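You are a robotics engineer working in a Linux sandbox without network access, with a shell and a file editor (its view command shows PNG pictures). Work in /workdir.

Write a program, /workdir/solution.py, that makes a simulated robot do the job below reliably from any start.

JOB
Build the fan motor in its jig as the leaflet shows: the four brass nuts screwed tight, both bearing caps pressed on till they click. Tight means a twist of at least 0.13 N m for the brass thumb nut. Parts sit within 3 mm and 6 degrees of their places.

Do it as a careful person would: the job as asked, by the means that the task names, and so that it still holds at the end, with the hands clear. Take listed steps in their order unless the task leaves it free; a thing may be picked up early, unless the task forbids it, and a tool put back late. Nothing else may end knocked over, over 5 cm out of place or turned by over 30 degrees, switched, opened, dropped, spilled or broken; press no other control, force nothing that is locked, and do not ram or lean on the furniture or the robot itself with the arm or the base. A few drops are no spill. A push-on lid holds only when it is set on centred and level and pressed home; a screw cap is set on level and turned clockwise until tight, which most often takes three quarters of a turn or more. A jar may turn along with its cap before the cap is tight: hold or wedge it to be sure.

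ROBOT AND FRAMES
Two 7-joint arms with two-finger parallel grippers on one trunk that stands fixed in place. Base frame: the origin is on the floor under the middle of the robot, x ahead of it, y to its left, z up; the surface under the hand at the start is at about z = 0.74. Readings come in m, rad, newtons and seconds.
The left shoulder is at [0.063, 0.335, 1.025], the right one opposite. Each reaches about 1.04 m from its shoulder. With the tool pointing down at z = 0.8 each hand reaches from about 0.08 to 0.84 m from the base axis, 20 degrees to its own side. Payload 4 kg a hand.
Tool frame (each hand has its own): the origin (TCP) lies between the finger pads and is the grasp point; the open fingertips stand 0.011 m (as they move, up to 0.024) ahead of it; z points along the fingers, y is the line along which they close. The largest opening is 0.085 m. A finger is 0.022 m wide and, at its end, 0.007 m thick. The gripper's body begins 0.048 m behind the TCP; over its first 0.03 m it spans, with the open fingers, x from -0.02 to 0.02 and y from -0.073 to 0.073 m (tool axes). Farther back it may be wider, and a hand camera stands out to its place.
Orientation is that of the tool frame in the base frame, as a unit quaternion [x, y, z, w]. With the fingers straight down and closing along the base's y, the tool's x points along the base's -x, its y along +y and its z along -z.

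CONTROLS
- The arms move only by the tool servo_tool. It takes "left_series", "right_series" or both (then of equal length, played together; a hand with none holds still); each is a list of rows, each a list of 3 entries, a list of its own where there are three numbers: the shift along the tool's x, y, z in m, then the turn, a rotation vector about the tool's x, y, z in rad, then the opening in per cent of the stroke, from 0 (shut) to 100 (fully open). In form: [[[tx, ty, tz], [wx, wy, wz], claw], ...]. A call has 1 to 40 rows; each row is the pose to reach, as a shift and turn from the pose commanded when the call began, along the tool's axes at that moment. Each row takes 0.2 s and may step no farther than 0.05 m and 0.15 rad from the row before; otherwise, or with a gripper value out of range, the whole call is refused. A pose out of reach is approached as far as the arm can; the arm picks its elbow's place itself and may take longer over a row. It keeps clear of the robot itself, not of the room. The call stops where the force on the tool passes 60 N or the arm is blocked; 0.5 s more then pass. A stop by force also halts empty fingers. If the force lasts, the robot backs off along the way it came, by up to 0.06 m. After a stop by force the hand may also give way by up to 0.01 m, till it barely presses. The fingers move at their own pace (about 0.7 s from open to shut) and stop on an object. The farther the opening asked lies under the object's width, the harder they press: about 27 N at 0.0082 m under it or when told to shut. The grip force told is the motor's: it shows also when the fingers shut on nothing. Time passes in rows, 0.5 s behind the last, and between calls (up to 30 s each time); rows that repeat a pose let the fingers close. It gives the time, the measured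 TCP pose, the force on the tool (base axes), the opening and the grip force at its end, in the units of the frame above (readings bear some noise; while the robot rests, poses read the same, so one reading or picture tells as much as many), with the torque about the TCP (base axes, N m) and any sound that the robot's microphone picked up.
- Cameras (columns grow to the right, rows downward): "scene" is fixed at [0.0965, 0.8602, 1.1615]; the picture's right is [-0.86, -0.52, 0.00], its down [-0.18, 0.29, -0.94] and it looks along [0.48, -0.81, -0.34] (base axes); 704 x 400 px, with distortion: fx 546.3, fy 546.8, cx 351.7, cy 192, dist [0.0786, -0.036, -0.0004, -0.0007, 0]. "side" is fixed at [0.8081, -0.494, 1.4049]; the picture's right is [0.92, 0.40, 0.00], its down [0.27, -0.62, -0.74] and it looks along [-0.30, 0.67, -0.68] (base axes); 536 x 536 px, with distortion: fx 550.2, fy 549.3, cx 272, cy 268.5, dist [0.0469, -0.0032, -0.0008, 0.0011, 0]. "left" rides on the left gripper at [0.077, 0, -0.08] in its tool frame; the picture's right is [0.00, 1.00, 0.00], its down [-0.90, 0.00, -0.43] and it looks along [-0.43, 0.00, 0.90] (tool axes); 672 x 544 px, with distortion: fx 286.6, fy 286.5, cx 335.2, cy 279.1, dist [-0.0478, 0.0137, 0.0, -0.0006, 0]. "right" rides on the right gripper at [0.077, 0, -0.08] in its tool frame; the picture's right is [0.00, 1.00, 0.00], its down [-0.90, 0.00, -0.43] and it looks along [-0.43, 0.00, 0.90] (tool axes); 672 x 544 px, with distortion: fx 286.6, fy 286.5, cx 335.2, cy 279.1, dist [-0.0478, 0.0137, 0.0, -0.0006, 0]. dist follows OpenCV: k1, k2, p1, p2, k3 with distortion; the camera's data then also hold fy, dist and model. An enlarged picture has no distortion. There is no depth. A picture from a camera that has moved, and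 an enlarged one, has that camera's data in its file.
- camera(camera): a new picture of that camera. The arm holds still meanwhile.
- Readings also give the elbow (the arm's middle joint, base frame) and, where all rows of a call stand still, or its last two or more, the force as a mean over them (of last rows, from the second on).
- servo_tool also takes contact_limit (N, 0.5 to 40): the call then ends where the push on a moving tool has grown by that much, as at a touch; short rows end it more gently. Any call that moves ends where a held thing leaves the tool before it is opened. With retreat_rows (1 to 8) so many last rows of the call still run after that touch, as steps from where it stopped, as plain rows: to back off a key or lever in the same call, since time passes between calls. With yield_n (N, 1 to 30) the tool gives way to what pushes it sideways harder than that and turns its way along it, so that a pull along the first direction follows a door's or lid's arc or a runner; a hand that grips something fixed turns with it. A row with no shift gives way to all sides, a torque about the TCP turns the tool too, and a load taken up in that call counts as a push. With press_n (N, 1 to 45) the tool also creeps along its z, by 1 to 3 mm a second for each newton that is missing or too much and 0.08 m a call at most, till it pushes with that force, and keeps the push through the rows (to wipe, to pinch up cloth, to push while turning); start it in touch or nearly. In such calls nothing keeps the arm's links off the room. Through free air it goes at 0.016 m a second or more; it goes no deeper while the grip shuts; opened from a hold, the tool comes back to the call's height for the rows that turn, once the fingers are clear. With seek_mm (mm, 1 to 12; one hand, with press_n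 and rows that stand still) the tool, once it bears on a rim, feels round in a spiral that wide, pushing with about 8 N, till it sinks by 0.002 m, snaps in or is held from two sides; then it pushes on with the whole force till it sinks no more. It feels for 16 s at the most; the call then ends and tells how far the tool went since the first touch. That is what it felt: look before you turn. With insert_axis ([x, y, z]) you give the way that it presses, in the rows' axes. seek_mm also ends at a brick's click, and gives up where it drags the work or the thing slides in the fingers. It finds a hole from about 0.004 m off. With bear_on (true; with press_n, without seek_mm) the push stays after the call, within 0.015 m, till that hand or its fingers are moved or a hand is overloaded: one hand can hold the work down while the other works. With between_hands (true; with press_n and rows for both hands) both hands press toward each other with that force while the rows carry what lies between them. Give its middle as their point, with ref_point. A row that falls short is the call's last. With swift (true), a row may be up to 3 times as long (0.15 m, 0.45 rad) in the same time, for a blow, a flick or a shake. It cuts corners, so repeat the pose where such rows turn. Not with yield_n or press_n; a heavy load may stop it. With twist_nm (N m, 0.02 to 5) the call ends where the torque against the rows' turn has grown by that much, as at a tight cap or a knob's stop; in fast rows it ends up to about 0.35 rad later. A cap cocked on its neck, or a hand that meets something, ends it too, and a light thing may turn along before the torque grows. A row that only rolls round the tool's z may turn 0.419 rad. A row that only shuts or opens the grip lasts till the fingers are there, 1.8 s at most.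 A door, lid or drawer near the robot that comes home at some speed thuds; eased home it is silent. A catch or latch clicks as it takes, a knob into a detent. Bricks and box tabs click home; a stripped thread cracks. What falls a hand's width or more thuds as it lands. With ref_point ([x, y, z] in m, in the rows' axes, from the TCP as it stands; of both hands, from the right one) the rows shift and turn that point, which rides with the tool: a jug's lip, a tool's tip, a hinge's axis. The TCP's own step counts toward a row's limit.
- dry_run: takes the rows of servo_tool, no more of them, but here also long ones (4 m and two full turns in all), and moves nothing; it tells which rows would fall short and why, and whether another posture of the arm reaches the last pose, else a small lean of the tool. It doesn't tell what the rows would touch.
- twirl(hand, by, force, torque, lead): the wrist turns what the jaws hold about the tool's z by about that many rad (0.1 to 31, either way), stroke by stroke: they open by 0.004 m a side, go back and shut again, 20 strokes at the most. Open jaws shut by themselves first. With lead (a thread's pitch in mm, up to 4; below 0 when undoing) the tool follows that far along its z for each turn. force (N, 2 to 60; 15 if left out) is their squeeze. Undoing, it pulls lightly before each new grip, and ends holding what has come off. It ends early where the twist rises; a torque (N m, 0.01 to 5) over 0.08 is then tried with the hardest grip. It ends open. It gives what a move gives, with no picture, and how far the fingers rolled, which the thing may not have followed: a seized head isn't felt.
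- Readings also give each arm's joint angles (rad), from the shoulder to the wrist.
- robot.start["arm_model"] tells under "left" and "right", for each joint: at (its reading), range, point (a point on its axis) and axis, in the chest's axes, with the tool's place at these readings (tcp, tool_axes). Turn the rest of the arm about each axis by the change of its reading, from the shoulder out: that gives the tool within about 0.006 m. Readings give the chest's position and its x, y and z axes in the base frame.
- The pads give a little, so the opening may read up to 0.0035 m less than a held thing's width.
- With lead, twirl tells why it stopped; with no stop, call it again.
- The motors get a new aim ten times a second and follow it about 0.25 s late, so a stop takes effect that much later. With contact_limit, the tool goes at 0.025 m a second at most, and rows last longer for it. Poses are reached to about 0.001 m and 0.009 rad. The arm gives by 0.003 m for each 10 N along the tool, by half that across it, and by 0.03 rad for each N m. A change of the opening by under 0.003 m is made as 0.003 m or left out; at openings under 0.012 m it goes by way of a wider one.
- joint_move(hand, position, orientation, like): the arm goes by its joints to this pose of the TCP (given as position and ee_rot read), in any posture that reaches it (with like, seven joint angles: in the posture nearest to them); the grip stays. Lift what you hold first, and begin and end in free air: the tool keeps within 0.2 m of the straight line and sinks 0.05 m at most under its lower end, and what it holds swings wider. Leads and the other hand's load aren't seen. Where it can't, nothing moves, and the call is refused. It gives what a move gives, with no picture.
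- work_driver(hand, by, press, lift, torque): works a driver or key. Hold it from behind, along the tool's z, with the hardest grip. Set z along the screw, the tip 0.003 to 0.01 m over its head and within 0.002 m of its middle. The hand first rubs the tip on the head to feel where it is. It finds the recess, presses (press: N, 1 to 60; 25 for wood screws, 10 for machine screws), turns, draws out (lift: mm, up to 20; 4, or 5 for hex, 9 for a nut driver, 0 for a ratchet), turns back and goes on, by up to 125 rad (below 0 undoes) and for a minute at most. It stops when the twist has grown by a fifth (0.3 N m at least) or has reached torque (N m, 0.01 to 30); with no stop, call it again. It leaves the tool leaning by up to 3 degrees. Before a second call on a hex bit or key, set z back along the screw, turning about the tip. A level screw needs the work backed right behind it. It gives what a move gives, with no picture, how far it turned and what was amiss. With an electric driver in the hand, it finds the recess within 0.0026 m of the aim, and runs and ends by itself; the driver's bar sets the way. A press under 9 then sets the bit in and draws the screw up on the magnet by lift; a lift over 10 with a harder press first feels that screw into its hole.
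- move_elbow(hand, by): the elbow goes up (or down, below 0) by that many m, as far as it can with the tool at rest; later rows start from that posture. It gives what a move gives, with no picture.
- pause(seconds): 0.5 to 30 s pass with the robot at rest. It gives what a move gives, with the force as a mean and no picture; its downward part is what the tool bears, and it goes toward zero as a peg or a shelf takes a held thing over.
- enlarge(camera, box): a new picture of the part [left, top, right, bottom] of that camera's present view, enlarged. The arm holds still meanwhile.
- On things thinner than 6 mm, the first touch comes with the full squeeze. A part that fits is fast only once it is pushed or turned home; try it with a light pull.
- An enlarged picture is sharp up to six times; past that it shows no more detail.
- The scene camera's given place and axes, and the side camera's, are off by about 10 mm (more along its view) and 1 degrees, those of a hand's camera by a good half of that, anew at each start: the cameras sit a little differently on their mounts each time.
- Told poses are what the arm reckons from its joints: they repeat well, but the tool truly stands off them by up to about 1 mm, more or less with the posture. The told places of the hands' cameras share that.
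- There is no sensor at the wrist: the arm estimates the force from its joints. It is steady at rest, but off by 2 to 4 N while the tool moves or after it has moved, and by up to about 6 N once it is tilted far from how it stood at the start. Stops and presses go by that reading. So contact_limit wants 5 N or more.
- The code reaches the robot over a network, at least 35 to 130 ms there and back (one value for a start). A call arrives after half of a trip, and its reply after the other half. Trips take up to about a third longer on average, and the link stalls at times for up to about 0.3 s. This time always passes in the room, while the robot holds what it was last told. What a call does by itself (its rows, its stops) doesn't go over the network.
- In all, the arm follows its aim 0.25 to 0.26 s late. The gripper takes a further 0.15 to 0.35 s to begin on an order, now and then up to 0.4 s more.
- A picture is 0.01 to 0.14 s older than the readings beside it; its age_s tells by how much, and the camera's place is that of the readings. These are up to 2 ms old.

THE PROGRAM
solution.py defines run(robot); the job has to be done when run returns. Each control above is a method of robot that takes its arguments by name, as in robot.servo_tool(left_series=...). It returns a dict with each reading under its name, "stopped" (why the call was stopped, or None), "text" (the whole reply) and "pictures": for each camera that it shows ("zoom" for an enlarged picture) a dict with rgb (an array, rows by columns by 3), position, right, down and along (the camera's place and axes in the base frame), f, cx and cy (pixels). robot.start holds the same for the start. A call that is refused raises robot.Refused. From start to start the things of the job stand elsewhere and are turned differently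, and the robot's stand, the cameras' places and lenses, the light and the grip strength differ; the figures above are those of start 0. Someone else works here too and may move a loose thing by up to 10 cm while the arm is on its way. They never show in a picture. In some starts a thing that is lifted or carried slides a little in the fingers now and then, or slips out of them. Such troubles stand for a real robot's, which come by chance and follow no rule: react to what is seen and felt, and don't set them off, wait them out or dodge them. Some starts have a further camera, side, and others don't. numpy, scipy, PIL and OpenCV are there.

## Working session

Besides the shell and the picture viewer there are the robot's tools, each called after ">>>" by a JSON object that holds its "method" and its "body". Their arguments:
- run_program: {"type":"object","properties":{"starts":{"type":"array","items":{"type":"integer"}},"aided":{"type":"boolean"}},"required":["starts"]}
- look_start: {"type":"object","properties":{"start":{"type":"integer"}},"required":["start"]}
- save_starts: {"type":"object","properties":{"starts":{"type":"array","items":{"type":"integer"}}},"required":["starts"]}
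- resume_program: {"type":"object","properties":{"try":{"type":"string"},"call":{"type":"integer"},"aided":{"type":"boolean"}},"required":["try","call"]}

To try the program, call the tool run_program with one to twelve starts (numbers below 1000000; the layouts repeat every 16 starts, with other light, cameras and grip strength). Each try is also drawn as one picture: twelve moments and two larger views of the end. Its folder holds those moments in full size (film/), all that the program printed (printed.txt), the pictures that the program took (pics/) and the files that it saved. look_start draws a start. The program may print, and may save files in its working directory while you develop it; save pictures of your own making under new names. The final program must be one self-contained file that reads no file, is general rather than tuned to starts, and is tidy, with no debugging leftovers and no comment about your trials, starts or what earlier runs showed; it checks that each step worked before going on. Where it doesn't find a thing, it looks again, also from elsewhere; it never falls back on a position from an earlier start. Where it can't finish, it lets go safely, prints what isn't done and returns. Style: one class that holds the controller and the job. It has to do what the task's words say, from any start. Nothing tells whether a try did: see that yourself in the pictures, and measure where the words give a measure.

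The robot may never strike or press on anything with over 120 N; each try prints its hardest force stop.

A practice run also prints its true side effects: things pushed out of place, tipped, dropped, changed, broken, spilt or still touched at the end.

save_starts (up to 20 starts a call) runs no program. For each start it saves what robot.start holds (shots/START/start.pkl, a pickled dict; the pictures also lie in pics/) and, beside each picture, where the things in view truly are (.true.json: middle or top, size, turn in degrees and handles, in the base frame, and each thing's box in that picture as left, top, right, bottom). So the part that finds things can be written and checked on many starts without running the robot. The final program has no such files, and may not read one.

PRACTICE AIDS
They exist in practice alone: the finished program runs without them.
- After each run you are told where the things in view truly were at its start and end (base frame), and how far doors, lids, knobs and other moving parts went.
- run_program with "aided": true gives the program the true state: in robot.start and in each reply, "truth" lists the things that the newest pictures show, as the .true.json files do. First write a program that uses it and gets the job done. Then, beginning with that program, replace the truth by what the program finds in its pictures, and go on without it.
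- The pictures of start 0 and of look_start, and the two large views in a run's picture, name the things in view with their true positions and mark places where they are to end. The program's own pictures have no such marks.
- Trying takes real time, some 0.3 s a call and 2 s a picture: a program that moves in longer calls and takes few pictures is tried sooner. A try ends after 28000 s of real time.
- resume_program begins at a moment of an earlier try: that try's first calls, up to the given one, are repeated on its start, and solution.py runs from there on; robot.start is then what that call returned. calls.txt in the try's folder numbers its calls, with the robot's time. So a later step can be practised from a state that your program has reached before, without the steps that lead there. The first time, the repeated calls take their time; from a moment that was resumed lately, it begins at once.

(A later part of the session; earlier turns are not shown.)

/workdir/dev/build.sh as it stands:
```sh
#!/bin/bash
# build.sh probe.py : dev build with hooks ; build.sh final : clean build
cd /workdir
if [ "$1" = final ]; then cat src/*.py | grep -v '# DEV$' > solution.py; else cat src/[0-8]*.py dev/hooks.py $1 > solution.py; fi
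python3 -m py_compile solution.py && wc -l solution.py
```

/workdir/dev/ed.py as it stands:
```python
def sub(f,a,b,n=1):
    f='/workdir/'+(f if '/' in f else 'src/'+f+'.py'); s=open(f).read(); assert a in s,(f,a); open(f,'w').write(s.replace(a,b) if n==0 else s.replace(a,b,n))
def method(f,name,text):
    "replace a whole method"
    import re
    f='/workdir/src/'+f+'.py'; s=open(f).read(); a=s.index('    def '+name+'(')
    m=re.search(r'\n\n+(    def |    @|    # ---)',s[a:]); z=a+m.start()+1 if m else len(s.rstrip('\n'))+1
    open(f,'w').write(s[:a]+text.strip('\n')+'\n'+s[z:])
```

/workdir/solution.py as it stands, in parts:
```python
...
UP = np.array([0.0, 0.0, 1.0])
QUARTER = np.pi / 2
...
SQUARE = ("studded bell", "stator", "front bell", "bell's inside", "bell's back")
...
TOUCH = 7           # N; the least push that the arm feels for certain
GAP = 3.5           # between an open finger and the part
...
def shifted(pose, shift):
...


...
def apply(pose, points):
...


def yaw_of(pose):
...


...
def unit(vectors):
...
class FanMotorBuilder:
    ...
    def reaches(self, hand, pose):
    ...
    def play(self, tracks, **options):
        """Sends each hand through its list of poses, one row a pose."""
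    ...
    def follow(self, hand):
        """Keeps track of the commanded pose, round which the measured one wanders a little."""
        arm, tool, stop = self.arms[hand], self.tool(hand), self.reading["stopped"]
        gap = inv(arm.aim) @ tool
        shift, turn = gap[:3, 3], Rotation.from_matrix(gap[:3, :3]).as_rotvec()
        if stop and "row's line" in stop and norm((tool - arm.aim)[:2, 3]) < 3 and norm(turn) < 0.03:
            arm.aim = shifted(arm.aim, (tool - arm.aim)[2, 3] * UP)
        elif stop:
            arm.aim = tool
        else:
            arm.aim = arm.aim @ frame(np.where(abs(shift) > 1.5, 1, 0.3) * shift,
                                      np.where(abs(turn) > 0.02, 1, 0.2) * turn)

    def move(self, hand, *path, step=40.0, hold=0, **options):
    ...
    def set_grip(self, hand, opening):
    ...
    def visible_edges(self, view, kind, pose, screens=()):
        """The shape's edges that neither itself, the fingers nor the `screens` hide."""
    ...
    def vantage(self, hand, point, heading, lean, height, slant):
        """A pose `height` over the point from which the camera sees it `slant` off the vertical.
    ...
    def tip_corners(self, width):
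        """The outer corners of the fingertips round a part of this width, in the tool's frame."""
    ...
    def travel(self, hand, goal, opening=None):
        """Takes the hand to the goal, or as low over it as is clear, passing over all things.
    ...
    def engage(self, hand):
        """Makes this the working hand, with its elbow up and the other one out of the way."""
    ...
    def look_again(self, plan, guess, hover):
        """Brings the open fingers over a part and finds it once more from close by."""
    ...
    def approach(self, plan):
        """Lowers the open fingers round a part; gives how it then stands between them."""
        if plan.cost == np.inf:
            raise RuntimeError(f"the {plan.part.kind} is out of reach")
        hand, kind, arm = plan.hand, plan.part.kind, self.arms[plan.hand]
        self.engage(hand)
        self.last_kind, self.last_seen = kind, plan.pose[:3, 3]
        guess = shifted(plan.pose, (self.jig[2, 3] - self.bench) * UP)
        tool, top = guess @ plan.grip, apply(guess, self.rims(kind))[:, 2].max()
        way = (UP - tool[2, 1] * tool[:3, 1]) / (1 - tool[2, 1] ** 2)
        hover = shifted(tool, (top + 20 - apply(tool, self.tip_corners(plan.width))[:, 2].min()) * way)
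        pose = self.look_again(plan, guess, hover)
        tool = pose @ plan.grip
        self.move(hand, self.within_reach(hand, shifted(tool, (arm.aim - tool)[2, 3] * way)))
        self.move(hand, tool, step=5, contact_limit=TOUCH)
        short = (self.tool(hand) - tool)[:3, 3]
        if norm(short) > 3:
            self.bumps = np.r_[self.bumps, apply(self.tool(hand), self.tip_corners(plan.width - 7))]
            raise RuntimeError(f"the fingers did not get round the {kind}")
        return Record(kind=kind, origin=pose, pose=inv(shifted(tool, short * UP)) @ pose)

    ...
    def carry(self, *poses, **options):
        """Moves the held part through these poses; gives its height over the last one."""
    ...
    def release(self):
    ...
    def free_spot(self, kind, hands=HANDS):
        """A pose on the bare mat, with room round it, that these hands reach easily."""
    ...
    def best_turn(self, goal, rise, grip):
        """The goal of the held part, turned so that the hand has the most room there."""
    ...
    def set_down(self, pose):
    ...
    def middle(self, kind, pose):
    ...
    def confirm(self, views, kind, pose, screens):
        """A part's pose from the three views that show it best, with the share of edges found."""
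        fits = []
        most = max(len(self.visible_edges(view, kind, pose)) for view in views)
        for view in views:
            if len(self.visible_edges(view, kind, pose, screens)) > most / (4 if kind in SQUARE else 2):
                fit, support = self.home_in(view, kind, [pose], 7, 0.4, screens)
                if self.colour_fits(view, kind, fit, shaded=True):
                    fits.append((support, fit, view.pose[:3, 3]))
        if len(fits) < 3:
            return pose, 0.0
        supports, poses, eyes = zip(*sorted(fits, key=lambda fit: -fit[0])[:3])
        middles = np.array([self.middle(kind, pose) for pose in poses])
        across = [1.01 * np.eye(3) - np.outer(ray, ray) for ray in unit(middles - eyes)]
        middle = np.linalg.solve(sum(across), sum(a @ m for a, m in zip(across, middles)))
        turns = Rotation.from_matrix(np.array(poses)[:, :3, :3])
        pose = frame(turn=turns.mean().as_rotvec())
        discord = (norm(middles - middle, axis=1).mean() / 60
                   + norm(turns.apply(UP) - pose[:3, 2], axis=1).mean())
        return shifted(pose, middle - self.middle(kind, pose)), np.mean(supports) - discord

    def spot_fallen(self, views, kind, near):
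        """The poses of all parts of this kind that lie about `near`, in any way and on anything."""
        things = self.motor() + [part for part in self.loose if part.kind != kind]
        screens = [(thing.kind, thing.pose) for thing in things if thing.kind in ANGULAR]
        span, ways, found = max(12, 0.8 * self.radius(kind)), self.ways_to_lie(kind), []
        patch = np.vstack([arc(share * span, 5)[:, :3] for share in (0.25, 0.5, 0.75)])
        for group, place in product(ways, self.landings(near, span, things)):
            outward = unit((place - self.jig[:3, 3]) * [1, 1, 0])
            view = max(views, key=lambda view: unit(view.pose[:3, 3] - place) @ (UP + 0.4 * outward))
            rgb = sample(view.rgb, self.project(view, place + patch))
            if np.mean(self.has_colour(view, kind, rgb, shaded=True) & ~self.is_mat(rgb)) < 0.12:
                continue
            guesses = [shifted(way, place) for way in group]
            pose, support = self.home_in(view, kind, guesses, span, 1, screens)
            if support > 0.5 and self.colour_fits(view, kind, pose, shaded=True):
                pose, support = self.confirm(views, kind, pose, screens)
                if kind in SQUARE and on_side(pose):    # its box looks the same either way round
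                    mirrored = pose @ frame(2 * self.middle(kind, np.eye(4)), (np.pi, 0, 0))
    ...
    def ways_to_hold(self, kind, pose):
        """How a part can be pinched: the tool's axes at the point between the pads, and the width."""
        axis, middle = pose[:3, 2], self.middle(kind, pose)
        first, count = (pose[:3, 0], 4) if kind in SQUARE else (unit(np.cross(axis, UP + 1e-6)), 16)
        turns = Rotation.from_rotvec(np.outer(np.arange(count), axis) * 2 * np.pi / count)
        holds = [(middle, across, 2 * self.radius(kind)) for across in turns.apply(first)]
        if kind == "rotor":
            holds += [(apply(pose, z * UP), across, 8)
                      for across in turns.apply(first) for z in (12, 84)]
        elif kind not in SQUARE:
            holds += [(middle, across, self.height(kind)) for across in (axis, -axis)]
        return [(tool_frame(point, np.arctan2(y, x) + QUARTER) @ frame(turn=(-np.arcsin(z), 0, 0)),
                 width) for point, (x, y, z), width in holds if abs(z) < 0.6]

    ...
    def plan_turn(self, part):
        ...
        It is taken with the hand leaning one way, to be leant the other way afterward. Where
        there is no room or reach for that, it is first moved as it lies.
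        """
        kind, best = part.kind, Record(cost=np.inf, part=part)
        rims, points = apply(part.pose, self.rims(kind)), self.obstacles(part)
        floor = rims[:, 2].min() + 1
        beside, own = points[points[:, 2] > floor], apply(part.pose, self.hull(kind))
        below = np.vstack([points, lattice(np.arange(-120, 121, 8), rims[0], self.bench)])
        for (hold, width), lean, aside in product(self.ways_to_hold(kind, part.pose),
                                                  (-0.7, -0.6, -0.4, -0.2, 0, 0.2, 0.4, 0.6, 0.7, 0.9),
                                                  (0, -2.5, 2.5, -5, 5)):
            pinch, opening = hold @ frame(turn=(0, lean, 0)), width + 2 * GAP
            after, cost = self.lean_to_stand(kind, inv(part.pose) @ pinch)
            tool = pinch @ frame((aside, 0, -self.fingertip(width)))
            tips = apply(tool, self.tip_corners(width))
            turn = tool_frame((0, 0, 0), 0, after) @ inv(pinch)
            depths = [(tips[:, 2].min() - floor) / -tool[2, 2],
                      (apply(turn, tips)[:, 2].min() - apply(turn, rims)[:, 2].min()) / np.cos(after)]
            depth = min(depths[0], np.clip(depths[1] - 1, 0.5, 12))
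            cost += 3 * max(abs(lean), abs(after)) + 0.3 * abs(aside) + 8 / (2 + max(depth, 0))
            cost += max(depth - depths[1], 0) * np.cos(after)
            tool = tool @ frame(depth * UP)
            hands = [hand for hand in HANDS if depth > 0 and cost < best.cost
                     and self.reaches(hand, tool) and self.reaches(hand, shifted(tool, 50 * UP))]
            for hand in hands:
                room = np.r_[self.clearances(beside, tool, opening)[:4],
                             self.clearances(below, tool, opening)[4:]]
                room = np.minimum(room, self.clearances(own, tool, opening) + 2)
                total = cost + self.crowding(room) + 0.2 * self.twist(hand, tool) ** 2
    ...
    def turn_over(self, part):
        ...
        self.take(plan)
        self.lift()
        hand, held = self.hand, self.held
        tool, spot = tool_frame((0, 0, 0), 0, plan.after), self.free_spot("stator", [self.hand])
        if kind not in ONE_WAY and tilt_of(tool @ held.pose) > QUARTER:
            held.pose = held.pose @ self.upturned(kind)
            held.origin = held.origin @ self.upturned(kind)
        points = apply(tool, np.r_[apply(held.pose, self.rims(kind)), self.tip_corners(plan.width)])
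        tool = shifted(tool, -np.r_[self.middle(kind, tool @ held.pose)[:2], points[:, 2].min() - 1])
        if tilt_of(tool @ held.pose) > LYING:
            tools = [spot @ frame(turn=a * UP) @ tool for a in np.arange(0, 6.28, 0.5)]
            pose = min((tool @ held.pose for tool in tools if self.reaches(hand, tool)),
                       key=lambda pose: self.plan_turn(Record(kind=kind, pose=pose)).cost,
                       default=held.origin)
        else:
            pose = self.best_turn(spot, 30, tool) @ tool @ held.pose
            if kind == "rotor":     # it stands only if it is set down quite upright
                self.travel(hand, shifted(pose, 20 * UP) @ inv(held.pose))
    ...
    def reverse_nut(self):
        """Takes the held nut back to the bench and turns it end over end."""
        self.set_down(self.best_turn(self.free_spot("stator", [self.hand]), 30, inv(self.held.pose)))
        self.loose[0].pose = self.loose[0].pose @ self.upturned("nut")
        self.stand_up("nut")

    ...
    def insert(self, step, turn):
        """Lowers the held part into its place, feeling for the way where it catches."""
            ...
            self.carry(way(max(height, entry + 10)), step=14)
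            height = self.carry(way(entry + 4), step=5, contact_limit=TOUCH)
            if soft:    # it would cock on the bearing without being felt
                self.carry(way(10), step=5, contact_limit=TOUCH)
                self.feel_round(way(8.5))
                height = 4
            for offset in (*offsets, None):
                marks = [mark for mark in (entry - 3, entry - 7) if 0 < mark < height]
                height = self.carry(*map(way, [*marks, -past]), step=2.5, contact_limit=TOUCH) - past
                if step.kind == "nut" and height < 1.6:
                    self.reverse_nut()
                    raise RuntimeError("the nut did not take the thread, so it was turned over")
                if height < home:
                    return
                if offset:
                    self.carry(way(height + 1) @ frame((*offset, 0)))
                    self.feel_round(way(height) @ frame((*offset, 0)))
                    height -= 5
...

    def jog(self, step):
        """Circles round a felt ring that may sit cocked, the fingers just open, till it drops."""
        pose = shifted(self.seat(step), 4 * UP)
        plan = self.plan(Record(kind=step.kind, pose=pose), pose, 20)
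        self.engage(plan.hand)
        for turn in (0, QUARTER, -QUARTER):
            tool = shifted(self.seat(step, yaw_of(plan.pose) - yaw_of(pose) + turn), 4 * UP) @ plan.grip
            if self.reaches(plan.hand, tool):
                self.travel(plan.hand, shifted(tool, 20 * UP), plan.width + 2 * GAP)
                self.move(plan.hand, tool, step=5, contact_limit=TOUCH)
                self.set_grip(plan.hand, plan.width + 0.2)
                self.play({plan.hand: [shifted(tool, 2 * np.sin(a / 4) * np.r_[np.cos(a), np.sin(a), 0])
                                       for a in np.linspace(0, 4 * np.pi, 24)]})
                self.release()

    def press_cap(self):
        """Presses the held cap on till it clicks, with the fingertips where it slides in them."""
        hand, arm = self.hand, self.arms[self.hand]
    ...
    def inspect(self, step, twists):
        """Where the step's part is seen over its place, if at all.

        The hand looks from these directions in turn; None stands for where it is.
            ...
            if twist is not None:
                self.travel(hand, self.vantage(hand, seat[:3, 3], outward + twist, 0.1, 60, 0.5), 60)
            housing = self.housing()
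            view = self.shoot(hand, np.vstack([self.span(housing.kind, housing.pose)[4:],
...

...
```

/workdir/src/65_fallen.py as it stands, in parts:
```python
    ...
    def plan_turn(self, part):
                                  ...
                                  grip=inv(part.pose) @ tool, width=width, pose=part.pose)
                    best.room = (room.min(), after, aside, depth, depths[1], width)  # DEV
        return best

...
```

```bash
cd /workdir && python3 - <<'E'
import sys; sys.path.insert(0,'dev')
from ed import *
sub('10_motion','''        if stop and "row's line" in stop and norm((tool - arm.aim)[:2, 3]) < 3 and norm(turn) < 0.03:
''','''        on_line = norm((tool - arm.aim)[:2, 3]) < 3 and norm(turn) < 0.03
        if stop and "row's line" in stop and on_line:
''')
sub('60_handle','''        hover = shifted(tool, (top + 20 - apply(tool, self.tip_corners(plan.width))[:, 2].min()) * way)
        pose = self.look_again(plan, guess, hover)
''','''        lowest = apply(tool, self.tip_corners(plan.width))[:, 2].min()
        pose = self.look_again(plan, guess, shifted(tool, (top + 20 - lowest) * way))
''')
sub('65_fallen','''        most = max(len(self.visible_edges(view, kind, pose)) for view in views)
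        for view in views:
            if len(self.visible_edges(view, kind, pose, screens)) > most / (4 if kind in SQUARE else 2):''','''        most = max(len(self.visible_edges(view, kind, pose)) for view in views)
        enough = most / (4 if kind in SQUARE else 2)
        for view in views:
            if len(self.visible_edges(view, kind, pose, screens)) > enough:''')
sub('65_fallen','''            outward = unit((place - self.jig[:3, 3]) * [1, 1, 0])
            view = max(views, key=lambda view: unit(view.pose[:3, 3] - place) @ (UP + 0.4 * outward))
''','''            open_side = UP + 0.4 * unit((place - self.jig[:3, 3]) * [1, 1, 0])
            view = max(views, key=lambda view: unit(view.pose[:3, 3] - place) @ open_side)
''')
sub('65_fallen','''How a part can be pinched: the tool's axes at the point between the pads, and the width.''','''How a part can be pinched: the tool's axes midway between the pads, and the width.''')
sub('65_fallen','''        for (hold, width), lean, aside in product(self.ways_to_hold(kind, part.pose),
                                                  (-0.7, -0.6, -0.4, -0.2, 0, 0.2, 0.4, 0.6, 0.7, 0.9),
''','''        leans = (-0.7, -0.6, -0.4, -0.2, 0, 0.2, 0.4, 0.6, 0.7, 0.9)
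        for (hold, width), lean, aside in product(self.ways_to_hold(kind, part.pose), leans,
''')
sub('65_fallen','''            depths = [(tips[:, 2].min() - floor) / -tool[2, 2],
                      (apply(turn, tips)[:, 2].min() - apply(turn, rims)[:, 2].min()) / np.cos(after)]
            depth = min(depths[0], np.clip(depths[1] - 1, 0.5, 12))
''','''            spare = apply(turn, tips)[:, 2].min() - apply(turn, rims)[:, 2].min()
            depth = min((tips[:, 2].min() - floor) / -tool[2, 2],
                        np.clip(spare / np.cos(after) - 1, 0.5, 12))
''')
sub('65_fallen','''cost += max(depth - depths[1], 0) * np.cos(after)''','''cost += max(depth * np.cos(after) - spare, 0)''')
sub('65_fallen','''depth, depths[1], width)''','''depth, spare, width)''')
sub('65_fallen','''        tool = shifted(tool, -np.r_[self.middle(kind, tool @ held.pose)[:2], points[:, 2].min() - 1])
''','''        middle = self.middle(kind, tool @ held.pose)
        tool = shifted(tool, -np.r_[middle[:2], points[:, 2].min() - 1])
''')
sub('65_fallen','''        self.set_down(self.best_turn(self.free_spot("stator", [self.hand]), 30, inv(self.held.pose)))
''','''        spot = self.free_spot("stator", [self.hand])
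        self.set_down(self.best_turn(spot, 30, inv(self.held.pose)))
''')
sub('70_fit','''                height = self.carry(*map(way, [*marks, -past]), step=2.5, contact_limit=TOUCH) - past
''','''                path = map(way, [*marks, -past])
                height = self.carry(*path, step=2.5, contact_limit=TOUCH) - past
''')
method('70_fit','jog','''    def jog(self, step):
        """Circles round a felt ring that may sit cocked, the fingers just open, till it drops."""
        pose = shifted(self.seat(step), 4 * UP)
        plan = self.plan(Record(kind=step.kind, pose=pose), pose, 20)
        circling = [2 * np.sin(a / 4) * np.r_[np.cos(a), np.sin(a), 0]
                    for a in np.linspace(0, 4 * np.pi, 24)]
        self.engage(plan.hand)
        for turn in (0, QUARTER, -QUARTER):
            seat = self.seat(step, yaw_of(plan.pose) - yaw_of(pose) + turn)
            tool = shifted(seat, 4 * UP) @ plan.grip
            if self.reaches(plan.hand, tool):
                self.travel(plan.hand, shifted(tool, 20 * UP), plan.width + 2 * GAP)
                self.move(plan.hand, tool, step=5, contact_limit=TOUCH)
                self.set_grip(plan.hand, plan.width + 0.2)
                self.play({plan.hand: [shifted(tool, shift) for shift in circling]})
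                self.release()
''')
sub('70_fit','''                self.travel(hand, self.vantage(hand, seat[:3, 3], outward + twist, 0.1, 60, 0.5), 60)
''','''                lookout = self.vantage(hand, seat[:3, 3], outward + twist, 0.1, 60, 0.5)
                self.travel(hand, lookout, opening=60)
''')
E
dev/build.sh final && awk 'length>100{print FILENAME": "FNR": "$0}' solution.py; grep -n -B2 -A1 "# -----" solution.py | head -30; cp solution.py dev/final_034.py; cat dev/hooks.py | head -60
```

```text
1815 solution.py
250-        self.offered, self.sounds = None, ""
251-
252:    # ------------------------------------------------------------------ motion
253-
--
405-            arm.aim = self.tool(hand)
406-
407:    # ------------------------------------------------------------------ pictures
408-
--
464-        return np.dstack([xx - yy, 2 * xy]) / (contrast * (contrast + 8))[..., None]
465-
466:    # ------------------------------------------------------------------ edge models
467-
--
654-        return pose, support
655-
656:    # ------------------------------------------------------------------ jig and calibration
657-
--
825-        return views
826-
827:    # ------------------------------------------------------------------ finding the parts
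828-
--
929-        self.map_scenery(views)
930-
931:    # ------------------------------------------------------------------ room to move
932-
--

    # DEV hooks
    def colour(self, view, kind, pose):
        z, radii = LOOKS[kind][:2]
        radius = {"studded bell": 35, "front bell": 33, "rotor": 13}.get(kind, np.mean(radii))
        if on_side(pose) and kind != "stator":
            radius, z = 0.55 * self.radius(kind), np.mean(self.drums(kind)[0][1:])
        pixels = self.project(view, apply(pose, arc(radius, z)[:, :3]))
        rgb = np.median(sample(view.rgb, pixels), axis=0) / self.arms[view.hand].mat * MAT_TINT
        hue, saturation, value = cv2.cvtColor(np.float32([[rgb]]), cv2.COLOR_RGB2HSV)[0, 0]
        return wrap(hue, 360), saturation, value

    def note(self, *a):
        print("%.0f#%d" % (self.reading["clock"], self.robot.n), *[np.round(x, 2).tolist() if isinstance(x, (np.ndarray, float, np.floating)) else x for x in a], file=self.robot.out, flush=True)


import pickle, sys, traceback
class Spy:
    def __init__(s, robot):
        s.r = robot; s.start = robot.start; s.Refused = robot.Refused; s.n = 0; s.b = None; s.big = {}
        s.out = open("log.txt", "w"); s.pk = open("log.pkl", "wb")
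    def __getattr__(s, name):
        def f(**k):
            r = getattr(s.r, name)(**k); s.n += 1
            rec = dict(n=s.n, name=name, args=k, stack=[x.name for x in traceback.extract_stack()[-9:-1]],
                       reply={a: b for a, b in r.items() if a != "pictures"},
                       pics={c: {a: b for a, b in p.items() if a != "rgb"} for c, p in r["pictures"].items()})
            if s.b is not None:
                rec["state"] = {a: b for a, b in vars(s.b).items() if a not in ("robot", "arms", "reading", "views") and not (a in ("scenery", "mat") and s.big.get(a) is b)}
                s.big = dict(vars(s.b))
                rec["arms"] = {h: {a: b for a, b in vars(m).items() if a != "lens"} for h, m in s.b.arms.items()}
            pickle.dump(rec, s.pk); s.pk.flush()
            odd = {a: b for a, b in r.items() if not a.startswith(("left_", "right_", "chest")) and a not in ("text", "clock", "pictures", "truth", "taken") and b is not None and "joints allow" not in a}
            if odd and name != "enlarge": print("   >#%d" % s.n, name, odd, file=s.out, flush=True)
            return r
        return f
```

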